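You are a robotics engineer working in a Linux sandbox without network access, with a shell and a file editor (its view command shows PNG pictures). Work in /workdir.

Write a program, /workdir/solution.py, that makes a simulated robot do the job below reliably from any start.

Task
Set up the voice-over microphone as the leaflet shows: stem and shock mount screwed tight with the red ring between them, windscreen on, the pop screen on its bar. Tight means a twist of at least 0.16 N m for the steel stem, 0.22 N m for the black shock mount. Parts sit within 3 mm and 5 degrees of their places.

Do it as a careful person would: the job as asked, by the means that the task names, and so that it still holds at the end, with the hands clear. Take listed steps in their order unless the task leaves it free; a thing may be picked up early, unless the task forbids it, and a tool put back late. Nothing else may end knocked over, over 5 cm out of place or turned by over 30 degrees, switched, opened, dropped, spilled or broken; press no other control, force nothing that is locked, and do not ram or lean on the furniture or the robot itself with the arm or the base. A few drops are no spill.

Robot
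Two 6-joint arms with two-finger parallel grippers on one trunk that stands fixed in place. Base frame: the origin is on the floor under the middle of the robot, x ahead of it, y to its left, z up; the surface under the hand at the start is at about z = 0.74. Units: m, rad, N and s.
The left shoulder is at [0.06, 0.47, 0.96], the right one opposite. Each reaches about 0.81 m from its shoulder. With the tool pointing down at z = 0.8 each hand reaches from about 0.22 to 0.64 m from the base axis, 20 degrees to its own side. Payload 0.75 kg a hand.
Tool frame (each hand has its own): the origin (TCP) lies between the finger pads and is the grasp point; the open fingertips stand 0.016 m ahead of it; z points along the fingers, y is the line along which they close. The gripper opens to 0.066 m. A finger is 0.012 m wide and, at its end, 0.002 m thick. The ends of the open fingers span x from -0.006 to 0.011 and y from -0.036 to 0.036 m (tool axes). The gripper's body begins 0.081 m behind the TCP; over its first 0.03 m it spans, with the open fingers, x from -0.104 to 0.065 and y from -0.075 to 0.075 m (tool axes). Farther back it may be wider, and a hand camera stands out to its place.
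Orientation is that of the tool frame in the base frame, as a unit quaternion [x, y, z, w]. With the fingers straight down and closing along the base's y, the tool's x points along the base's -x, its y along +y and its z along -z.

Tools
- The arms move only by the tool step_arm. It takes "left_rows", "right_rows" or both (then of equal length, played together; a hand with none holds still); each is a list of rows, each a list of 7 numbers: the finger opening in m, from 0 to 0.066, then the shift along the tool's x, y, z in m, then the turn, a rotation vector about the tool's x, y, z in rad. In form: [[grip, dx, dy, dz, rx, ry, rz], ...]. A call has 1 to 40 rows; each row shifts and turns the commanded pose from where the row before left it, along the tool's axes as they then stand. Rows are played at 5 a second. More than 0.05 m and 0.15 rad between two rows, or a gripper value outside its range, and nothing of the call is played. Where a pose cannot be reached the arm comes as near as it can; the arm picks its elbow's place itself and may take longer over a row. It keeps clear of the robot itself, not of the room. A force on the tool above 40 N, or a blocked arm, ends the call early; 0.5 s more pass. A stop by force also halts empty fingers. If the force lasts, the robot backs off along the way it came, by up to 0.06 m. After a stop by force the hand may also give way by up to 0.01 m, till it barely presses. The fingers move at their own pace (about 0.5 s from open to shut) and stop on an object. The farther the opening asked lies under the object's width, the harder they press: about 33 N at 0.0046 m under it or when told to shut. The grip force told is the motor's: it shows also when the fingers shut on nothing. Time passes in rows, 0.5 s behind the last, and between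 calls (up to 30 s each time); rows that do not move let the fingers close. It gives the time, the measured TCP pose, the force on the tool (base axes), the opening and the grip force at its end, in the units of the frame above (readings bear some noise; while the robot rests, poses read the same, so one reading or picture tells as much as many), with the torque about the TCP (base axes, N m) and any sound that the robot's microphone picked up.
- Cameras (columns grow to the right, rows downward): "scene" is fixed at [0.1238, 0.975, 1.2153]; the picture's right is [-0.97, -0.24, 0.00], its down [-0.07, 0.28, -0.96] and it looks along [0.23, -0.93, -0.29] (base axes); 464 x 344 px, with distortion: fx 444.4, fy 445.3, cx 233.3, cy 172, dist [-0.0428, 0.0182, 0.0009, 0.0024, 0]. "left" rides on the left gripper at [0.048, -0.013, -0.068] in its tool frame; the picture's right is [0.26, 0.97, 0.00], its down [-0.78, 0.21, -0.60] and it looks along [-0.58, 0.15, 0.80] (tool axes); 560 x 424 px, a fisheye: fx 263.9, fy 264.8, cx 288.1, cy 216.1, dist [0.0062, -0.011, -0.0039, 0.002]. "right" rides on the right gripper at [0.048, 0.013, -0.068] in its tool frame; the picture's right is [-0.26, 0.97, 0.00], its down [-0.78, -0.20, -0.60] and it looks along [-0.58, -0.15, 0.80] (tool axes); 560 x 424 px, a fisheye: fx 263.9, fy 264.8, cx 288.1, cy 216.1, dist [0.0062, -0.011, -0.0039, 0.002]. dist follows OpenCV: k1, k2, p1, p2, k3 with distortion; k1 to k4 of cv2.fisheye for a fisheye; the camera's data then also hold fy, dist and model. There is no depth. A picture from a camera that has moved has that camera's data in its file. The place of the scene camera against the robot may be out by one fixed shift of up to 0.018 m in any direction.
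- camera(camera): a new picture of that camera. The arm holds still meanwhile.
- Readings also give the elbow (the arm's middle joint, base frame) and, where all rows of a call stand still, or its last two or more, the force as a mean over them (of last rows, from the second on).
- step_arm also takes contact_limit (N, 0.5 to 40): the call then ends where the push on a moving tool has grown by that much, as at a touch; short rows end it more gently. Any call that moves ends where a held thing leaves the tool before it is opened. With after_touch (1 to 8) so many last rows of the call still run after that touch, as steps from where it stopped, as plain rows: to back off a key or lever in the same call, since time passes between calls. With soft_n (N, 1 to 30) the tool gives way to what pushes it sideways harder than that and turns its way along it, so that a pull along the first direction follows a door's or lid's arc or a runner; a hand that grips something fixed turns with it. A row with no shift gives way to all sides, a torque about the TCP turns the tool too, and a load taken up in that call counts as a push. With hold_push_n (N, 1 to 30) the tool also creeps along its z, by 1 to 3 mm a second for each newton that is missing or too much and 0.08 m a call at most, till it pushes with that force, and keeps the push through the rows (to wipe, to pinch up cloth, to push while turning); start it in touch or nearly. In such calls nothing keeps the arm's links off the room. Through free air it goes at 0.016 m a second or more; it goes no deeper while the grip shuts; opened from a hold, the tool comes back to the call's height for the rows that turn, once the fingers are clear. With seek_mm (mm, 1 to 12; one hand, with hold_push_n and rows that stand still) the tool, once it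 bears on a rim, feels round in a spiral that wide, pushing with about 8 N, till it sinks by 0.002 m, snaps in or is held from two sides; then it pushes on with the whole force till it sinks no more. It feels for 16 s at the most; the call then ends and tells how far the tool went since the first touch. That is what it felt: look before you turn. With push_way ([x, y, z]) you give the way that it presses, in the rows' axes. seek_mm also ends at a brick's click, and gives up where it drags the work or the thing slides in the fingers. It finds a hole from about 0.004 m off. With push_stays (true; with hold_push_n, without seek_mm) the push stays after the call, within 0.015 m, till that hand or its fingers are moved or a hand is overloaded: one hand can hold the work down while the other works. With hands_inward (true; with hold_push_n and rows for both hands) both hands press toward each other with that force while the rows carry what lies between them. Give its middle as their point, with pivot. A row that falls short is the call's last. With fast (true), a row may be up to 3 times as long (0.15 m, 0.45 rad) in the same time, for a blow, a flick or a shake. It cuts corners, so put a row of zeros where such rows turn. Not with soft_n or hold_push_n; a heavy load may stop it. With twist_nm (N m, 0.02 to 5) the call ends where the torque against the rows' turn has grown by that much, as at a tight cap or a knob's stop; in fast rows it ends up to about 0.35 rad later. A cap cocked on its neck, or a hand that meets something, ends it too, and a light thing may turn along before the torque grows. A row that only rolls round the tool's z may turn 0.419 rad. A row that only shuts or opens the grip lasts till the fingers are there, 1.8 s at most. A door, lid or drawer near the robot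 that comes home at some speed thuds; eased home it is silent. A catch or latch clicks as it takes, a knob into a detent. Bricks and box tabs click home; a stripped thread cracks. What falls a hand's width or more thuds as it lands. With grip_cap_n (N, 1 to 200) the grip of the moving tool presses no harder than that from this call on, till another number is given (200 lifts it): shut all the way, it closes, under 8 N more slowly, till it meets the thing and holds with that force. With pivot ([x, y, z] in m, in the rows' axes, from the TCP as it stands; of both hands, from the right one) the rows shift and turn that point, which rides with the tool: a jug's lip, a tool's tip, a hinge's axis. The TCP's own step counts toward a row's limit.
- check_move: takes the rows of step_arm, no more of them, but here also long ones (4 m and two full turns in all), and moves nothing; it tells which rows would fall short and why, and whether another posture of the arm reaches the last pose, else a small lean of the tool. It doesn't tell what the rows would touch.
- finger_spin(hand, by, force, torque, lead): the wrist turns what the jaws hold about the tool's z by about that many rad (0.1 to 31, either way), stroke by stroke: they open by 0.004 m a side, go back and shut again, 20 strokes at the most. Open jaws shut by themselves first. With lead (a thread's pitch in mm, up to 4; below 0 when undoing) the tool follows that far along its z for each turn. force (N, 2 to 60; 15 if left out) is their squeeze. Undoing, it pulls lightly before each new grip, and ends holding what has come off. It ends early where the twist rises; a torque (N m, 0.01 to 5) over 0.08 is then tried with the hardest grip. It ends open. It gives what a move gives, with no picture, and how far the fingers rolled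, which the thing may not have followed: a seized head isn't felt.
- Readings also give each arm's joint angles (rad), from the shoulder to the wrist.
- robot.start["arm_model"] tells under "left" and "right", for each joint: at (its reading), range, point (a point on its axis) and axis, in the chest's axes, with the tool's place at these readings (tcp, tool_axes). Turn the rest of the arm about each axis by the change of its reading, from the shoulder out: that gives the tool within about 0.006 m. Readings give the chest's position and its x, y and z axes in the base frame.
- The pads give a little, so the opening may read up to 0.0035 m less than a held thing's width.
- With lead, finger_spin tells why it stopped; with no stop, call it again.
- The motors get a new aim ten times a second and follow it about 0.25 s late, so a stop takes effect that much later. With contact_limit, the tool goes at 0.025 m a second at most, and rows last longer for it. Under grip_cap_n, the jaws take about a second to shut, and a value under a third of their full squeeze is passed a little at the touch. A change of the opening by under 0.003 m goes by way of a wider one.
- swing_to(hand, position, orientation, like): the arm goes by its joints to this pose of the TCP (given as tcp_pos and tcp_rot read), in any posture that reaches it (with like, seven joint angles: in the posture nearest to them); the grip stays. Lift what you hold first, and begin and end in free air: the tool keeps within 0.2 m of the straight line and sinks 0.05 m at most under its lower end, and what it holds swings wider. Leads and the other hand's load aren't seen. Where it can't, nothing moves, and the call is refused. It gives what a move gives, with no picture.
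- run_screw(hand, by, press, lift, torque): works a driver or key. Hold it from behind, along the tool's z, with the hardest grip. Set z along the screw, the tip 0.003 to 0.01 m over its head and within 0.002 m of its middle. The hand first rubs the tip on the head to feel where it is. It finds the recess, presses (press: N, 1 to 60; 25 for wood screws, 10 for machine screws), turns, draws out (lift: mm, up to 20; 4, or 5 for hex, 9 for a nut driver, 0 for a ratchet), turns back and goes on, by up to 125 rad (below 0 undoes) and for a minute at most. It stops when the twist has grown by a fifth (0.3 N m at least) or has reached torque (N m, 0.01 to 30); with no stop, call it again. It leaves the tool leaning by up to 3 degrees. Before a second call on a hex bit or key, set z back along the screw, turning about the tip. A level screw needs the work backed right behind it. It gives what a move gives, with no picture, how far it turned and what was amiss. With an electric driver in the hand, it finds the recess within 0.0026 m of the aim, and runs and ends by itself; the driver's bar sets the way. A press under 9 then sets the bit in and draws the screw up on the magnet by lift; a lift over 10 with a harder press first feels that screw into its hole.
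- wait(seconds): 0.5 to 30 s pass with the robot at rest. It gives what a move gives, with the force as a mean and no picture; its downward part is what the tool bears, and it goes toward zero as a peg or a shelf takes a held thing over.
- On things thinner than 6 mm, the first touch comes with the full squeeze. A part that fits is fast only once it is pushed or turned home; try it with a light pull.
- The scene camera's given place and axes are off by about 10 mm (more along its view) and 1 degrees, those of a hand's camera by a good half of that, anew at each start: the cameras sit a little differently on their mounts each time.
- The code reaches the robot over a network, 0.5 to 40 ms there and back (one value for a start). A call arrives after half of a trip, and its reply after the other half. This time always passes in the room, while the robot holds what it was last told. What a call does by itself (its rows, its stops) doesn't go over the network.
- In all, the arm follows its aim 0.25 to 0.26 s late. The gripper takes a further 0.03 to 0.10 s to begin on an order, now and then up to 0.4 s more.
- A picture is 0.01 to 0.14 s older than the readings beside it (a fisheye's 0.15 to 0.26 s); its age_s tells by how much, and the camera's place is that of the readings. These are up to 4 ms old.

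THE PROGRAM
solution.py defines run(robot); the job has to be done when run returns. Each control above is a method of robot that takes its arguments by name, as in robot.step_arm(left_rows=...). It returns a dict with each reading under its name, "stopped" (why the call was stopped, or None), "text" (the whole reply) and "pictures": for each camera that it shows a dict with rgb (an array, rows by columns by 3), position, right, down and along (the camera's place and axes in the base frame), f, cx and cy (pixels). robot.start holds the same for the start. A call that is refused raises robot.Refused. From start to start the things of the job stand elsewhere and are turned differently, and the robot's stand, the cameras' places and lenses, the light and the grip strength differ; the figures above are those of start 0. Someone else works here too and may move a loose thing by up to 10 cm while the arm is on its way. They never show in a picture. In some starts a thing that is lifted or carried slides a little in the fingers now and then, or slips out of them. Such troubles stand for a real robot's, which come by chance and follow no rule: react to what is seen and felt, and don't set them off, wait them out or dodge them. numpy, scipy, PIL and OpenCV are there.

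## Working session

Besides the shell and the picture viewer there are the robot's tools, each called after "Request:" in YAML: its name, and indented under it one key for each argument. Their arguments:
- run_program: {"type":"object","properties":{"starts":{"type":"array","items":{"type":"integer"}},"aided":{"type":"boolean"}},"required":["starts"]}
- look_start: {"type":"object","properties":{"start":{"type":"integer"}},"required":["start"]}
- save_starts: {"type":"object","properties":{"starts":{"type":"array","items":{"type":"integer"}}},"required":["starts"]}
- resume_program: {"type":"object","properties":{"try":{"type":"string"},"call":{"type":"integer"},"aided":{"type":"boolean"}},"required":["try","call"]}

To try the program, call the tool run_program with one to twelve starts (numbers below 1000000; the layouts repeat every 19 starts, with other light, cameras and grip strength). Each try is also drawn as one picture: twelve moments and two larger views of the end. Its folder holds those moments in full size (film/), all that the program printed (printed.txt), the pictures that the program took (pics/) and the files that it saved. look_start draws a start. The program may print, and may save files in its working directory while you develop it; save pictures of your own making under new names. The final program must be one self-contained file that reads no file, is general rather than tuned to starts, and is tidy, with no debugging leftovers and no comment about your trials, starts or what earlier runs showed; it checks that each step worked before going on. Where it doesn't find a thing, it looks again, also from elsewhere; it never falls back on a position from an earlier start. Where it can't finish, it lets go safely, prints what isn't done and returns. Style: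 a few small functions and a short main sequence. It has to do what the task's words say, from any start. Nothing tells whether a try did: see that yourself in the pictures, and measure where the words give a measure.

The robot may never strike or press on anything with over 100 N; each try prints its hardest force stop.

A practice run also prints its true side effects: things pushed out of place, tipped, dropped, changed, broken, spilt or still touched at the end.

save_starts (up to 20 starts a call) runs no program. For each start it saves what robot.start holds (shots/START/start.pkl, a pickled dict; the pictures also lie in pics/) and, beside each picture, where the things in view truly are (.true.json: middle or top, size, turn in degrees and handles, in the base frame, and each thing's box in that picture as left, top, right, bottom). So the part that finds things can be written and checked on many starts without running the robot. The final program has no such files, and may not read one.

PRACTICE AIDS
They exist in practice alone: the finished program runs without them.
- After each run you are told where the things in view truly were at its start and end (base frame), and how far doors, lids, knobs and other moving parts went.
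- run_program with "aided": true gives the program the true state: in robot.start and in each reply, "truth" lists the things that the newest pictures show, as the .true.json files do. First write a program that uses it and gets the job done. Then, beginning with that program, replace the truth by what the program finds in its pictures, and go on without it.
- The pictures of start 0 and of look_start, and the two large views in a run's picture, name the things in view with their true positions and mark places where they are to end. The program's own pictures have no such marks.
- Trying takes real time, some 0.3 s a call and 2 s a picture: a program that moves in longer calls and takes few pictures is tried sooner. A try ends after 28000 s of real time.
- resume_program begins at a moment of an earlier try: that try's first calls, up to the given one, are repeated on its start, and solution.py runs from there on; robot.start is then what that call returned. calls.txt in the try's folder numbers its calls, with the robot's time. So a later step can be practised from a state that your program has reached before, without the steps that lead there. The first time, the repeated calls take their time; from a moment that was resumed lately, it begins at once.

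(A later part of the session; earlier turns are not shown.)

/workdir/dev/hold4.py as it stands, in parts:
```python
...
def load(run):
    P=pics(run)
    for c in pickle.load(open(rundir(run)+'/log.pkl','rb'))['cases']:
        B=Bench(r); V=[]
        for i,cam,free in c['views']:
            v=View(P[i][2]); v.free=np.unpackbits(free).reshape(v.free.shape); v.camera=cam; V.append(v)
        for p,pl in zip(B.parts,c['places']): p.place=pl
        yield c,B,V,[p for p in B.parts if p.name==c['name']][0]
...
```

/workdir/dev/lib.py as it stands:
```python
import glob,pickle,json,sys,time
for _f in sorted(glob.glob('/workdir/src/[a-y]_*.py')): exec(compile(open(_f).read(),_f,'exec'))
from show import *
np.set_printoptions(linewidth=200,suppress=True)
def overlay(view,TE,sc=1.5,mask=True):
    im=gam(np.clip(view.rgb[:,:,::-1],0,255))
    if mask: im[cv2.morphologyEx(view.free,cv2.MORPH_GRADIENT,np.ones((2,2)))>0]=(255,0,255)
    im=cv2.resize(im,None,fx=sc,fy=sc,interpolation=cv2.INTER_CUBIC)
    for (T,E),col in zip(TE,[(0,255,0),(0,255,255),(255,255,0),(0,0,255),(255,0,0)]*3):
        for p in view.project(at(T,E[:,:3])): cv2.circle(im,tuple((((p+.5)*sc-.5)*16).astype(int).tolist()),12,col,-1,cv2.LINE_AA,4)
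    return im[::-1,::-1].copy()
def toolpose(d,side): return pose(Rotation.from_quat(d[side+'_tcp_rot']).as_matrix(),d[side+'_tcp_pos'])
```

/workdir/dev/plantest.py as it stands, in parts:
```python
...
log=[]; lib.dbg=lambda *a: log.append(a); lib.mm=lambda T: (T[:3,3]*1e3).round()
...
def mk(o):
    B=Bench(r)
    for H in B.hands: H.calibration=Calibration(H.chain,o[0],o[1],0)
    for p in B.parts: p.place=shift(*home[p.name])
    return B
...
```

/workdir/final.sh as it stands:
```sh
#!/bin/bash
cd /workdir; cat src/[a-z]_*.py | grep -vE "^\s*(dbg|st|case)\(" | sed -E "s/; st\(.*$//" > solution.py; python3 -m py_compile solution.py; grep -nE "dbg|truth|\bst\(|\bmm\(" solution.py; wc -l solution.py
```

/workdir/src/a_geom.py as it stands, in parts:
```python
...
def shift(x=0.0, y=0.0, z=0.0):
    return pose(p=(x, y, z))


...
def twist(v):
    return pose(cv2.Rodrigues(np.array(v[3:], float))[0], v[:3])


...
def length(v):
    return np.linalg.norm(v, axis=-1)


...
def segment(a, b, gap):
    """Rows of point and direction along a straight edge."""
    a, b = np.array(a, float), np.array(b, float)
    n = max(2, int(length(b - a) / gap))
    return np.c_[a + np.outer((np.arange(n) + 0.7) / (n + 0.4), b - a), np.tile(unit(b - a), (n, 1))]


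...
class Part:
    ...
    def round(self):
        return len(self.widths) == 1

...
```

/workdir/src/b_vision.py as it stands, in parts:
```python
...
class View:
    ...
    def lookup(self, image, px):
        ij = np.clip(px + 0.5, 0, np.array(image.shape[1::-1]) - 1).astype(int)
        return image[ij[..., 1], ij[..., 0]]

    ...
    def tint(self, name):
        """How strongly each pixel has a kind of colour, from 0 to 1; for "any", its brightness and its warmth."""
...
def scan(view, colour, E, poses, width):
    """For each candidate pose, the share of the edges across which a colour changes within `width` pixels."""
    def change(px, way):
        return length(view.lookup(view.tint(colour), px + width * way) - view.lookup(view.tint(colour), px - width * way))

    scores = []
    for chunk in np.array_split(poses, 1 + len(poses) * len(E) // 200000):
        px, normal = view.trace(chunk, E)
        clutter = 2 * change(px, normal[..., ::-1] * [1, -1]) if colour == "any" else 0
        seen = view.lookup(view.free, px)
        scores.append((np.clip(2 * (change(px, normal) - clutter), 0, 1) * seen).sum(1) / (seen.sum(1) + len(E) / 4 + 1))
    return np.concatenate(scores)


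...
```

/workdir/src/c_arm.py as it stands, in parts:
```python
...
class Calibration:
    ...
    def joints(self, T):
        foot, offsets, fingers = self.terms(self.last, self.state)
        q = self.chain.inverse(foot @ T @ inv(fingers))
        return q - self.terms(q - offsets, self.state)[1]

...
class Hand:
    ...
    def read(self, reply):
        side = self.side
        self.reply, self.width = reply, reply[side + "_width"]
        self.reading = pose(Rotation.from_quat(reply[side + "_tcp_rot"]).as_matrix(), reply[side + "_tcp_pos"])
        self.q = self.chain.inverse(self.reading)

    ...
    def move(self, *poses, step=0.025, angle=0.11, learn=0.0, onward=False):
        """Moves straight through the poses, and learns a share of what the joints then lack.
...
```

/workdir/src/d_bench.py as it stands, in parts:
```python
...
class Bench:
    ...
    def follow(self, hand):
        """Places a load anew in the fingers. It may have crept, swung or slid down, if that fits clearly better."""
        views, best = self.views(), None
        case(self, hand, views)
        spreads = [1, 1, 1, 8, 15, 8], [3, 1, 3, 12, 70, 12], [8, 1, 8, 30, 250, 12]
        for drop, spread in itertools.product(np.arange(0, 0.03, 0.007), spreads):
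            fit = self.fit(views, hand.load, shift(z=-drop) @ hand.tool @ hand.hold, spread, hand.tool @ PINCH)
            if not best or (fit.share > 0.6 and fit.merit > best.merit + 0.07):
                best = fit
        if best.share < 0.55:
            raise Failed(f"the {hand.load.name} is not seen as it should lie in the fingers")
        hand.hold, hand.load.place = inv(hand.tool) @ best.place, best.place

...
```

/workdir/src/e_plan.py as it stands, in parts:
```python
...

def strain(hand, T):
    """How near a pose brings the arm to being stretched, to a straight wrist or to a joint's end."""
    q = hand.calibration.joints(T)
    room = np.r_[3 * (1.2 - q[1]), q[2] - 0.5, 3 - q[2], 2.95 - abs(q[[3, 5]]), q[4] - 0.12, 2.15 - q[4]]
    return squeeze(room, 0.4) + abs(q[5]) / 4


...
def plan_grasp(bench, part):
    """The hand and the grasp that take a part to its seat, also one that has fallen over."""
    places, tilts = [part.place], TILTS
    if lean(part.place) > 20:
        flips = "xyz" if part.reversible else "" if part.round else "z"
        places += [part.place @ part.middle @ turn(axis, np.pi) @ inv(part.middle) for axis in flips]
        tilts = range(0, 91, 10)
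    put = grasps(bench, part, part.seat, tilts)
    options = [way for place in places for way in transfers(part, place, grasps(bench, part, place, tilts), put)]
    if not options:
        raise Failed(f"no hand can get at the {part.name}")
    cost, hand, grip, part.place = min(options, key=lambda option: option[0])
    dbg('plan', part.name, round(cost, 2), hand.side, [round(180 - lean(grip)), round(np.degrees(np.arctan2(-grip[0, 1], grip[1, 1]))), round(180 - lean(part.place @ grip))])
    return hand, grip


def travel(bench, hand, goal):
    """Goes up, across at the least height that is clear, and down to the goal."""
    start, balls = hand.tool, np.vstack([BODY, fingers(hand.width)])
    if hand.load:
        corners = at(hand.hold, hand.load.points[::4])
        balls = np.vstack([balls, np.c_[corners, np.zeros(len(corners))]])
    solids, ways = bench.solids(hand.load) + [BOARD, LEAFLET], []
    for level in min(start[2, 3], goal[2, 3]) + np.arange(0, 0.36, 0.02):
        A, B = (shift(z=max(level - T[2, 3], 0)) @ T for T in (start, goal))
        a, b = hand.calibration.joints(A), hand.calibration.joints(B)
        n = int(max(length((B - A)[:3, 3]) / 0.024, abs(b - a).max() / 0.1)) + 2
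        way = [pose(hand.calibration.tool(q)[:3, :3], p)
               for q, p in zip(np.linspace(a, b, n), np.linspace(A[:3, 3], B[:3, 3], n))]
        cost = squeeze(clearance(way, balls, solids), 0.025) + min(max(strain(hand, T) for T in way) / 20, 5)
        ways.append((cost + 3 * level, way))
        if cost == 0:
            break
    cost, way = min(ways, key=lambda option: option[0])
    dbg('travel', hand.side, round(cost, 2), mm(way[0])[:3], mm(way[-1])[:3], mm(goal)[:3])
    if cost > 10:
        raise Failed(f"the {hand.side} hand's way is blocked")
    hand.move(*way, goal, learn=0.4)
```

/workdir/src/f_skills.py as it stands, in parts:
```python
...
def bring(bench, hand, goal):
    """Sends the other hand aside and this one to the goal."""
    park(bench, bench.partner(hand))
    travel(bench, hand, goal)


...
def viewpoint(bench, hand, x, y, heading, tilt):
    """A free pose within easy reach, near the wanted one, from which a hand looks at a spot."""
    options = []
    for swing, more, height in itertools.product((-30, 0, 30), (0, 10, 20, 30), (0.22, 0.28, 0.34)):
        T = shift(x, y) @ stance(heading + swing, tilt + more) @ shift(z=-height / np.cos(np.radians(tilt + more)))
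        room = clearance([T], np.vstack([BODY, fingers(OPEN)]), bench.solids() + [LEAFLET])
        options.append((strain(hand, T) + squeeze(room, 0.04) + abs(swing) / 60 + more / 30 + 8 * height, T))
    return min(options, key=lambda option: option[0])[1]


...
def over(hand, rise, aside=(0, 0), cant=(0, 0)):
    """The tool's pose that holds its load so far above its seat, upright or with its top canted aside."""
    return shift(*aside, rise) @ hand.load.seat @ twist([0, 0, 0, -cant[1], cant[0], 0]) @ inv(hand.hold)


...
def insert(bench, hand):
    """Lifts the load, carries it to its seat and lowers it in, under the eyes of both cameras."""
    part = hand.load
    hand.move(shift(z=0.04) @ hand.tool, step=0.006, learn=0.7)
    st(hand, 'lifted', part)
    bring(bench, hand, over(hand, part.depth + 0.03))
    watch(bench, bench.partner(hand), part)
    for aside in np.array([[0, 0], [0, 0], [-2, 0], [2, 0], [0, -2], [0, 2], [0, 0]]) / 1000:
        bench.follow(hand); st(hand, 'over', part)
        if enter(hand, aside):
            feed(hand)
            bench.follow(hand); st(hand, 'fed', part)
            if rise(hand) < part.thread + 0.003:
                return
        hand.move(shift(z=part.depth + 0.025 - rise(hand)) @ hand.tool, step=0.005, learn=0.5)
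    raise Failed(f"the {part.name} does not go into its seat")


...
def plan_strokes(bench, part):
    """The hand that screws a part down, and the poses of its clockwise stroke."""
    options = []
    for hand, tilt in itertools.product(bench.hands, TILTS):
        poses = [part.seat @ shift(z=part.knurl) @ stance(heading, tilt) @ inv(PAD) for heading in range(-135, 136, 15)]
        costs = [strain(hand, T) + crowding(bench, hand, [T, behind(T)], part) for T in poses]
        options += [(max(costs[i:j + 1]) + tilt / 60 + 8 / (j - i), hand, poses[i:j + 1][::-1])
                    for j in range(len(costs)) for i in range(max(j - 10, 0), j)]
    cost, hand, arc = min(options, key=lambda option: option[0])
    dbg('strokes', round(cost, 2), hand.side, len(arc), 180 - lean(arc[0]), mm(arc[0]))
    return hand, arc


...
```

```bash
cd /workdir; sed -i 's/3 \* (1.2 - q\[1\])/8 * (1.24 - q[1])/' src/e_plan.py; cd dev; python3 plantest.py normal | cut -c1-200; cat > /tmp/pt.py <<'E'
import sys; sys.path.insert(0,'/workdir/dev')
from plantest import *
def one(a):
    o,d=a
    B=mk(o); out=[]
    for p in B.parts[:2]: p.place=p.seat
    p=B.parts[2]; p.place=shift(*d)@p.place
    try:
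        h,g=plan_grasp(B,p); l=log[-1]; return f"{o} {d} {l[3][0]}{l[4][:2]}{l[2]} q1 {h.calibration.joints(p.place@g)[1]:.3f}"
    except Failed as e: return f"{o} {d} {e}"
if __name__=='__main__':
  with Pool(2) as p:
    for o in p.imap(one,[((.515,y),(dx,dy)) for y in (-.13,-.1,-.08,-.05,-.02) for dx in (0,.03) for dy in (-.03,.03)]): print(o)
E
python3 /tmp/pt.py
```

```text
(0.365, -0.13) stem r[0,60]0.07 | ring r[10,45]0.44 | shoc r[10,45]0.67 | micr r[0,45]0.06 | wind r[0,45]0.12 | bar r[40,0]2.64 | pop  r[40,90]7.29 8s
(0.365, -0.08) stem r[0,60]0.07 | ring r[20,60]0.79 | shoc r[30,60]1.28 | micr r[0,45]0.27 | wind r[10,30]0.44 | bar r[40,0]2.6 | pop  r[40,90]6.97 7s
(0.365, 0.02) stem l[0,-60]0.35 | ring l[10,-45]0.9 | shoc l[10,-45]0.4 | micr r[20,60]1.07 | wind r[30,60]1.62 | bar r[40,0]2.51 | pop  r[50,90]4.46 7s
(0.465, -0.13) stem r[0,45]0.22 | ring r[20,45]0.79 | shoc r[30,45]1.19 | micr r[10,30]0.63 | wind r[20,45]0.95 | bar r[40,0]2.29 | pop  r[50,90]3.39 6s
(0.465, -0.08) stem r[10,45]0.73 | ring r[30,45]1.14 | shoc r[40,15]2.28 | micr r[20,45]0.77 | wind r[30,45]1.59 | bar r[40,0]2.24 | pop  r[50,90]3.26 5s
(0.465, 0.02) stem l[20,-45]0.93 | ring l[20,-45]1.53 | shoc l[30,-45]1.5 | micr r[40,60]1.85 | wind r[40,45]2.4 | bar r[40,0]2.16 | pop  r[50,90]3.16 5s
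(0.515, -0.13) stem r[10,45]0.51 | ring r[30,45]1.16 | shoc r[40,60]1.97 | micr r[20,30]0.99 | wind r[30,45]1.63 | bar r[40,0]2.36 | pop  r[50,90]3.24 4s
(0.515, -0.08) stem r[20,45]0.79 | ring r[40,15]1.94 | shoc l[50,-45]6.72 | micr r[30,45]1.19 | wind r[40,45]2.0 | bar r[40,0]2.17 | pop  r[50,90]3.2 4s
(0.515, 0.02) stem l[30,-45]1.52 | ring l[30,-45]1.85 | shoc l[40,-45]1.91 | micr r[50,60]2.58 | wind r[50,45]2.58 | bar r[40,0]2.25 | pop  r[50,90]3.1 4s
(0.515, -0.13) (0, -0.03) r[40, 15]2.11 q1 1.099
(0.515, -0.13) (0, 0.03) r[50, 0]3.42 q1 1.190
(0.515, -0.13) (0.03, -0.03) r[40, 60]3.55 q1 1.142
(0.515, -0.13) (0.03, 0.03) no hand can get at the shock mount
(0.515, -0.1) (0, -0.03) r[50, 0]3.15 q1 1.164
(0.515, -0.1) (0, 0.03) l[60, -60]5.24 q1 1.105
(0.515, -0.1) (0.03, -0.03) l[60, -60]16.81 q1 1.178
(0.515, -0.1) (0.03, 0.03) l[60, -60]6.51 q1 1.069
(0.515, -0.08) (0, -0.03) l[50, -45]6.69 q1 1.028
(0.515, -0.08) (0, 0.03) l[60, -30]4.52 q1 1.077
(0.515, -0.08) (0.03, -0.03) l[50, -45]6.73 q1 1.133
(0.515, -0.08) (0.03, 0.03) l[60, -30]5.8 q1 1.043
(0.515, -0.05) (0, -0.03) l[50, -60]2.73 q1 0.977
(0.515, -0.05) (0, 0.03) l[50, -60]2.62 q1 0.900
(0.515, -0.05) (0.03, -0.03) l[50, -60]2.7 q1 1.070
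(0.515, -0.05) (0.03, 0.03) l[50, -60]2.59 q1 0.982
(0.515, -0.02) (0, -0.03) l[40, -45]2.3 q1 0.935
(0.515, -0.02) (0, 0.03) l[40, -45]2.34 q1 0.857
(0.515, -0.02) (0.03, -0.03) l[40, -45]2.14 q1 0.955
(0.515, -0.02) (0.03, 0.03) l[40, -45]2.21 q1 0.871
```

```bash
cd /workdir; python3 - <<'E'
import json,glob
for n in range(19):
    d={}
    for f in glob.glob(f'shots/{n}/pics/*.true.json'):
        j=json.load(open(f))
        j=j if isinstance(j,list) else j.get('things',j)
        for t in j: d[t['name']]=t
    if n==0: print(list(d), d[list(d)[0]])
    def g(k):
        for name,t in d.items():
            if k in name: return t.get('middle') or t.get('top')
    f=g('foot')
    print(n,f[:2],*[ (k,[round((a-b)*1000) for a,b in zip(g(k)[:2],f)]) if g(k) else None for k in ('stem','ring','mount','wind')])
E
```

```text
['red damper ring', 'silver microphone', 'blue windscreen', 'flat steel bar', 'round pop screen', 'steel stem', 'black shock mount', 'microphone foot', 'microphone parts board'] {'name': 'red damper ring', 'centre': [0.41, 0.129, 0.755], 'size': [0.038, 0.038, 0.012], 'yaw': 51.0, 'tilt': 0, 'foot_top_z': [0.749, 0.761], 'box': [278, 141, 305, 169]}Traceback (most recent call last):
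  File "<stdin>", line 13, in <module>
TypeError: 'NoneType' object is not subscriptable
```

```bash
cd /workdir; python3 - <<'E'
import json,glob
for n in range(19):
    d={}
    for f in glob.glob(f'shots/{n}/pics/*.true.json'):
        j=json.load(open(f))
        j=j if isinstance(j,list) else j.get('things',j)
        for t in j: d[t['name']]=t
    def g(k):
        for name,t in d.items():
            if k in name: return t.get('centre') or t.get('top')
    f=g('foot')
    print(n,f[:2],*[ (k,[round((a-b)*1000) for a,b in zip(g(k)[:2],f)]) if g(k) else None for k in ('stem','ring','mount','wind')])
E
```

```text
0 [0.465, -0.08] ('stem', [-70, 110]) ('ring', [-55, 209]) ('mount', [45, 150]) ('wind', [50, -195])
1 [0.365, 0.02] ('stem', [-70, 110]) ('ring', [-83, 159]) ('mount', [45, 150]) ('wind', [50, -195])
2 [0.365, -0.03] ('stem', [-70, 110]) ('ring', [-70, 190]) ('mount', [45, 150]) ('wind', [50, -195])
3 [0.415, -0.03] ('stem', [-70, 110]) ('ring', [-75, 169]) ('mount', [56, 138]) ('wind', [50, -195])
4 [0.515, 0.02] ('stem', [-70, 110]) ('ring', [-70, 190]) ('mount', [45, 150]) ('wind', [61, -188])
5 [0.465, 0.02] ('stem', [-70, 110]) ('ring', [-53, 199]) ('mount', [45, 150]) ('wind', [69, -192])
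6 [0.465, -0.08] ('stem', [-70, 110]) ('ring', [-70, 190]) ('mount', [45, 150]) ('wind', [60, -213])
7 [0.365, 0.02] ('stem', [-83, 122]) ('ring', [-70, 190]) ('mount', [45, 150]) ('wind', [50, -195])
8 [0.365, -0.08] ('stem', [-55, 93]) ('ring', [-57, 170]) ('mount', [45, 150]) ('wind', [69, -183])
9 [0.465, 0.02] ('stem', [-58, 94]) ('ring', [-64, 205]) ('mount', [45, 150]) ('wind', [50, -195])
10 [0.515, -0.08] ('stem', [-70, 110]) ('ring', [-70, 190]) ('mount', [45, 150]) ('wind', [50, -195])
11 [0.365, -0.13] ('stem', [-50, 96]) ('ring', [-60, 178]) ('mount', [45, 150]) ('wind', [50, -195])
12 [0.415, -0.08] ('stem', [-70, 110]) ('ring', [-78, 209]) ('mount', [45, 150]) ('wind', [37, -177])
13 [0.365, -0.03] ('stem', [-70, 110]) ('ring', [-70, 190]) ('mount', [38, 169]) ('wind', [50, -195])
14 [0.515, 0.02] ('stem', [-70, 110]) ('ring', [-70, 190]) ('mount', [53, 166]) ('wind', [61, -197])
15 [0.365, 0.02] ('stem', [-69, 126]) ('ring', [-70, 190]) ('mount', [45, 150]) ('wind', [53, -186])
16 [0.465, -0.03] ('stem', [-70, 110]) ('ring', [-70, 190]) ('mount', [45, 150]) ('wind', [48, -176])
17 [0.465, -0.03] ('stem', [-57, 100]) ('ring', [-70, 190]) ('mount', [45, 150]) ('wind', [32, -206])
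18 [0.515, -0.03] ('stem', [-70, 110]) ('ring', [-58, 159]) ('mount', [45, 150]) ('wind', [50, -195])
```

```bash
cd /workdir/dev; cat > /tmp/pt.py <<'E'
import sys; sys.path.insert(0,'/workdir/dev')
from plantest import *
def one(a):
    o,i,d=a; out=f"{o} {i} {d} "
    for tl in (range(0,61,10),range(0,91,10)):
        lib.TILTS=tl
        B=mk(o)
        for p in B.parts[:i]: p.place=p.seat
        p=B.parts[i]; p.place=shift(*d)@p.place
        try:
            h,g=plan_grasp(B,p); l=log[-1]; out+=f"| {l[3][0]}{l[4][:2]}{l[2]} q1 {h.calibration.joints(p.place@g)[1]:.3f}"
            if l[2]<3.5: return None
        except Failed as e: out+=f"| none"
    return out
if __name__=='__main__':
  with Pool(4) as p:
    for o in p.imap(one,[((x,y),i,d) for x,y in ((.515,-.13),(.515,-.08),(.515,.02),(.465,-.13),(.365,-.13),(.365,.02)) for i in (0,1,2,4) for d in ((.02,.02),(.02,-.02),(-.02,.02),(-.02,-.02))]):
        if o: print(o)
E
nproc; time python3 /tmp/pt.py
```

```text
2
(0.515, -0.13) 2 (0.02, 0.02) | r[50, 0]3.99 q1 1.188| r[50, 0]3.99 q1 1.188
(0.515, -0.08) 2 (0.02, 0.02) | l[50, -45]6.7 q1 1.005| l[50, -45]6.7 q1 1.005
(0.515, -0.08) 2 (0.02, -0.02) | l[50, -45]6.68 q1 1.074| l[50, -45]6.68 q1 1.074
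(0.515, -0.08) 2 (-0.02, 0.02) | l[50, -45]6.73 q1 0.993| l[50, -45]6.73 q1 0.993
real	0m49.134s
user	1m36.686s
sys	0m0.558s
```

```bash
cd /workdir; sed -i 's/8 \* (1.24 - q\[1\])/16 * (1.25 - q[1])/' src/e_plan.py; cd dev; sed -i 's/for x,y in ((.515,-.13).*for i in (0,1,2,4) for d in (/for x,y in ((.515,-.13),(.515,-.08)) for i in (1,2) for d in ((0,0),(.03,.03),/' /tmp/pt.py;  python3 /tmp/pt.py
```

```text
(0.515, -0.13) 2 (0.03, 0.03) | none| none
(0.515, -0.13) 2 (0.02, 0.02) | r[50, 0]3.95 q1 1.224| r[50, 0]3.95 q1 1.224
(0.515, -0.08) 2 (0, 0) | l[50, -45]6.72 q1 0.977| l[50, -45]6.72 q1 0.977
(0.515, -0.08) 2 (0.03, 0.03) | l[60, -30]5.8 q1 1.043| l[60, -30]5.8 q1 1.043
(0.515, -0.08) 2 (0.02, 0.02) | l[50, -45]6.7 q1 1.005| l[50, -45]6.7 q1 1.005
(0.515, -0.08) 2 (0.02, -0.02) | l[50, -45]6.68 q1 1.074| l[50, -45]6.68 q1 1.074
(0.515, -0.08) 2 (-0.02, 0.02) | l[50, -45]6.73 q1 0.993| l[50, -45]6.73 q1 0.993
```

```bash
cd /workdir; sed -i 's/16 \* (1.25 - q\[1\])/8 * (1.24 - q[1])/' src/e_plan.py; for d in runs/028*; do awk '/ plan /{f=1} f&&/fit fit:/{sub(/.*fit fit:/,""); sub(/n [0-9]+ m .* d /,""); printf "%s; ", substr($0,1,44); f=0} END{print ""}' $d/dbg.txt | sed -E 's/ +/ /g; s/share //g' | cut -c1-260; done
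```

```text
stem 0.92 [-0.2 0.1 -0. 0. 0. -0; ring 1.00 [ 3.7 0.1 0. 0. 0. -0; shock mount 0.94 [ 3.6 -4.4 0. 0. ; microphone 0.94 [-7. -5.4 0.2 0. ; windscreen 0.97 [-10. -4.8 0.2 0; windscreen 0.99 [ 0.1 -0.1 0. 0. ; bar 0.94 [-0.4 0.4 0. 0. 0. -6.; pop screen 0.97 [ 0.
stem 0.86 [-0.4 -0.7 -0.1 0. 0. 0; ring 1.00 [-0.2 -1.1 0.1 0. 0. -0; shock mount 0.97 [-0.6 -1. 0. 0. ; microphone 0.94 [-1.4 0.1 0.1 0. ; windscreen 1.00 [-0.3 0.2 0.1 0. ; bar 0.91 [-3.7 -0.8 -0. 0. 0. -3.; pop screen 0.98 [-0.3 -1.4 0.3 0. ; 
stem 0.92 [-0.3 -0.2 -0.1 0. 0. -0; ring 0.96 [-2.1 0.7 -0. 0. 0. 0; shock mount 0.97 [-1.9 3.3 0.2 0. ; microphone 0.90 [2.6 4.3 0.1 0. 0. 0; windscreen 1.00 [ 5.5 4.1 -0.1 0. ; bar 0.90 [ 1.7 0.4 0. 0. 0. -2.; pop screen 0.91 [ 4.9 0.8 -0.1 0. ; 
stem 0.84 [ 0. 0.5 -0. 0. 0. -0; ring 1.00 [ 2.5 -1.9 -0. 0. 0. 0; shock mount 0.98 [ 2. -2.1 0.1 0. ; microphone 0.96 [-2.1 -2.3 0. 0. ; windscreen 0.89 [-2.5 -1.8 -0.1 0. ; bar 0.95 [-4.2 -0.7 -0.1 0. 0. -7.; pop screen 0.98 [-2.1 -1.8 0.1 0. ; 
stem 0.78 [-0.1 0.3 -0.1 0. 0. -0; ring 0.99 [ 0.7 -1.4 -0. 0. 0. -0; shock mount 0.93 [ 0.5 -1. 0. 0. ; microphone 0.89 [-0.1 -1.5 0.1 0. ; windscreen 0.89 [-0.5 -1.3 -0.1 0. ; bar 0.78 [-6.3 -0.2 -0.1 0. 0. -0.; pop screen 0.98 [ 0.1 -1.5 0.2 0. ; 
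stem 0.86 [-0.5 -0.5 -0.1 0. 0. -0; ring 0.98 [-2.7 0.7 -0.1 0. 0. 0; shock mount 0.96 [-2.4 2.7 0.1 0. ; microphone 0.95 [ 2.7 2.8 0.2 0. ; windscreen 1.00 [ 5.1 3.1 0. 0. ; bar 0.87 [ 0.7 -0.6 0. 0. 0. -1.; pop screen 0.96 [ 4.4 -0.4 0.2 0. ; 
stem 0.81 [-0.1 -0.5 -0. 0. 0. 0; ring 1.00 [ 1.2 -0.6 -0. 0. 0. -0; shock mount 0.96 [ 1.1 -1.1 -0. 0. ; microphone 0.77 [-0.6 -1.3 0.1 0. ; windscreen 0.27 [ 0.8 6.9 0. 0. ; windscreen 0.99 [-0.2 -0.3 0.1 0. ; bar 0.87 [ 0.6 -0.4 0.1 0. 0. 0.; pop screen 0.9
stem 0.85 [-0.4 -0.5 -0. 0. 0. 0; ring 0.96 [-0.4 -0.4 -0.1 0. 0. 0; shock mount 0.96 [-0.7 0.2 -0.1 0. ; microphone 0.92 [ 1.5 2.5 0. 0. ; windscreen 0.95 [3.4 2.9 0.1 0. 0. 0; bar 0.90 [ 1.6 -0.7 0. 0. 0. -4.; pop screen 0.93 [ 3.3 -0.6 -0. 0. ; 
stem 0.76 [-0.3 0. -0.1 0. 0. -0; ring 1.00 [ 0.7 -0.7 -0.1 0. 0. -0; shock mount 0.96 [ 0.1 -0.8 -0. 0. ; microphone 0.88 [-1.2 -0.5 0.1 0. ; windscreen 0.96 [-0.6 -0.2 -0. 0. ; bar 0.99 [-1.5 -0.7 -0. 0. 0. -3.; pop screen 0.97 [-0.9 -0.7 0. 0. ; 
stem 0.88 [ 0. -0.3 -0. 0. 0. -0; ring 1.00 [-0.9 -0.6 0. 0. 0. -0; shock mount 0.99 [-0.9 0.1 0.1 0. ; microphone 0.93 [-0.4 -0.3 0.1 0. ; windscreen 0.88 [ 0.4 -0.2 0. 0. ; bar 0.99 [-0.6 -0.8 0. 0. 0. -4.; pop screen 0.99 [ 0.6 -1.1 0.2 0. ; 
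stem 0.90 [-0.2 -0.4 -0. 0. 0. -0; ring 0.99 [-0.6 -0.8 0. 0. 0. -0; shock mount 0.93 [-0.9 -0.7 0.2 0. ; microphone 0.91 [-1.3 -1.2 0.1 0. ; windscreen 0.95 [-0.6 -1. 0.2 0. ; bar 0.95 [-0.5 -2.1 0. 0. 0. 1.; bar 0.86 [ 4. -0.7 0. 0. 0.; pop screen 0.97 [ 0.3
stem 0.88 [-0.2 -0.7 -0.1 0. 0. 0; ring 1.00 [-1. -0.6 -0. 0. 0. -0; shock mount 0.97 [-1.5 -1. 0.2 0. ; microphone 0.95 [-2.7 -1.5 0.1 0. ; windscreen 1.00 [-2.2 -1.1 0.1 0. ; bar 0.97 [-4.2 -1.8 -0. 0. 0. -2.; pop screen 0.97 [-2.4 -1.9 0. 0. ; 
```

```bash
cd /workdir; python3 - <<'E'
def sub(p,a,b):
    s=open(p).read(); assert s.count(a)==1,(p,a,s.count(a)); open(p,'w').write(s.replace(a,b))
sub('src/d_bench.py',"np.arange(0, 0.03, 0.007)","np.arange(0, 0.04, 0.007)")
sub('src/f_skills.py',"hand.move(shift(z=0.04) @ hand.tool, step=0.006, learn=0.7)","hand.move(shift(z=0.05) @ hand.tool, step=0.006, learn=0.7)")
sub('src/f_skills.py',"bring(bench, hand, over(hand, part.depth + 0.03))","bring(bench, hand, over(hand, part.depth + 0.04))")
E
grep -h -E "slid|slip" runs/028_start25*/printed.txt | head; ./final.sh; awk 'length>120{print FILENAME": "FNR": "length}' solution.py; python3 -m pyflakes solution.py 2>&1 | head
```

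```text
1172 solution.py
solution.py: 117: 126
solution.py: 320: 122
solution.py: 327: 121
solution.py: 350: 129
solution.py: 351: 121
solution.py: 748: 121
python3.13: No module named pyflakes
```

```bash
cd /workdir; for n in 117 320 327 350 351 748; do sed -n ${n}p solution.py; done; python3 - <<'E'
import ast,collections,re
src=open('solution.py').read(); t=ast.parse(src)
words=collections.Counter(re.findall(r'\w+',src))
for n in ast.walk(t):
    if isinstance(n,(ast.FunctionDef,ast.ClassDef)) and words[n.name]<2: print('unused def',n.name)
    if isinstance(n,ast.FunctionDef):
        st={x.id for x in ast.walk(n) if isinstance(x,ast.Name) and isinstance(x.ctx,ast.Store)}|{a.arg for a in n.args.args}
        ld={x.id for x in ast.walk(n) if isinstance(x,ast.Name) and isinstance(x.ctx,ast.Load)}
        if st-ld-{'_','self'}: print(n.name,'unused',st-ld-{'_','self'})
S={x.attr for x in ast.walk(t) if isinstance(x,ast.Attribute) and isinstance(x.ctx,ast.Store)}
Ld={x.attr for x in ast.walk(t) if isinstance(x,ast.Attribute) and isinstance(x.ctx,ast.Load)}
print('attrs',S-Ld)
G={x.id for n in t.body if isinstance(n,ast.Assign) for x in ast.walk(n) if isinstance(x,ast.Name) and isinstance(x.ctx,ast.Store)}
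print('globals',[g for g in G if words[g]<2])
E
```

```text
            rows += [segment([*c, self.lo[2]], [*c, self.hi[2]], max(self.gap, (self.hi - self.lo)[2] / 18)) for c in corners]
        return length(view.lookup(view.tint(colour), px + width * way) - view.lookup(view.tint(colour), px - width * way))
        scores.append((np.clip(2 * (change(px, normal) - clutter), 0, 1) * seen).sum(1) / (seen.sum(1) + len(E) / 4 + 1))
        """For each point of the outline: how it moves with u, the steps near it, how far those were sought, and what is near."""
        T, *nudged = (guess @ twist(self.spread @ (self.u + 1e-3 * e)) for e in np.eye(len(self.u) + 1, len(self.u), -1))
                 *([0, y, -97, 23] for y in range(-54, 55, 18)), *([0, 0, z, 40] for z in range(-210, -129, 27))]) / 1000
plan_grasp unused {'cost'}
plan_strokes unused {'cost'}
unused def run
attrs set()
globals []
```

```bash
cd /workdir; python3 - <<'E'
def sub(p,a,b):
    s=open(p).read(); assert s.count(a)==1,(p,a,s.count(a)); open(p,'w').write(s.replace(a,b))
sub('src/a_geom.py',"""            rows += [segment([*c, self.lo[2]], [*c, self.hi[2]], max(self.gap, (self.hi - self.lo)[2] / 18)) for c in corners]
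""","""            gap = max(self.gap, (self.hi - self.lo)[2] / 18)
            rows += [segment([*c, self.lo[2]], [*c, self.hi[2]], gap) for c in corners]
""")
sub('src/b_vision.py',"""    def change(px, way):
        return length(view.lookup(view.tint(colour), px + width * way) - view.lookup(view.tint(colour), px - width * way))

    scores = []
""","""    def change(px, way):
        return length(view.lookup(image, px + width * way) - view.lookup(image, px - width * way))

    image, scores = view.tint(colour), []
""")
sub('src/b_vision.py',"""        seen = view.lookup(view.free, px)
        scores.append((np.clip(2 * (change(px, normal) - clutter), 0, 1) * seen).sum(1) / (seen.sum(1) + len(E) / 4 + 1))
""","""        hits, seen = np.clip(2 * (change(px, normal) - clutter), 0, 1), view.lookup(view.free, px)
        scores.append((hits * seen).sum(1) / (seen.sum(1) + len(E) / 4 + 1))
""")
sub('src/b_vision.py','''        """For each point of the outline: how it moves with u, the steps near it, how far those were sought, and what is near."""
        T, *nudged = (guess @ twist(self.spread @ (self.u + 1e-3 * e)) for e in np.eye(len(self.u) + 1, len(self.u), -1))
''','''        """For each point of the outline: how it moves with u, the steps near it, the span searched, a tolerance."""
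        n = len(self.u)
        T, *nudged = (guess @ twist(self.spread @ (self.u + 1e-3 * e)) for e in np.eye(n + 1, n, -1))
''')
sub('src/e_plan.py',"""range(-54, 55, 18)), *([0, 0, z, 40]""","""range(-54, 55, 18)),
                 *([0, 0, z, 40]""")
sub('src/e_plan.py',"""    cost, hand, grip, part.place = min(options, key=lambda option: option[0])
    dbg('plan', part.name, round(cost, 2),""","""    _, hand, grip, part.place = cheapest(options)
    dbg('plan', part.name, round(_, 2),""")
sub('src/e_plan.py',"min(ways, key=lambda option: option[0])","cheapest(ways)")
sub('src/e_plan.py',"def strain(hand, T):","""def cheapest(options):
    return min(options, key=lambda option: option[0])


def strain(hand, T):""")
sub('src/f_skills.py',"""    cost, hand, arc = min(options, key=lambda option: option[0])
    dbg('strokes', round(cost, 2),""","""    _, hand, arc = cheapest(options)
    dbg('strokes', round(_, 2),""")
sub('src/f_skills.py',"min(options, key=lambda option: option[0])[1]","cheapest(options)[1]")
E
./final.sh; awk 'length>120{print FILENAME": "FNR": "length}' solution.py; mkdir -p keep/src29; cp src/*.py keep/src29/
```

```text
1179 solution.py
```

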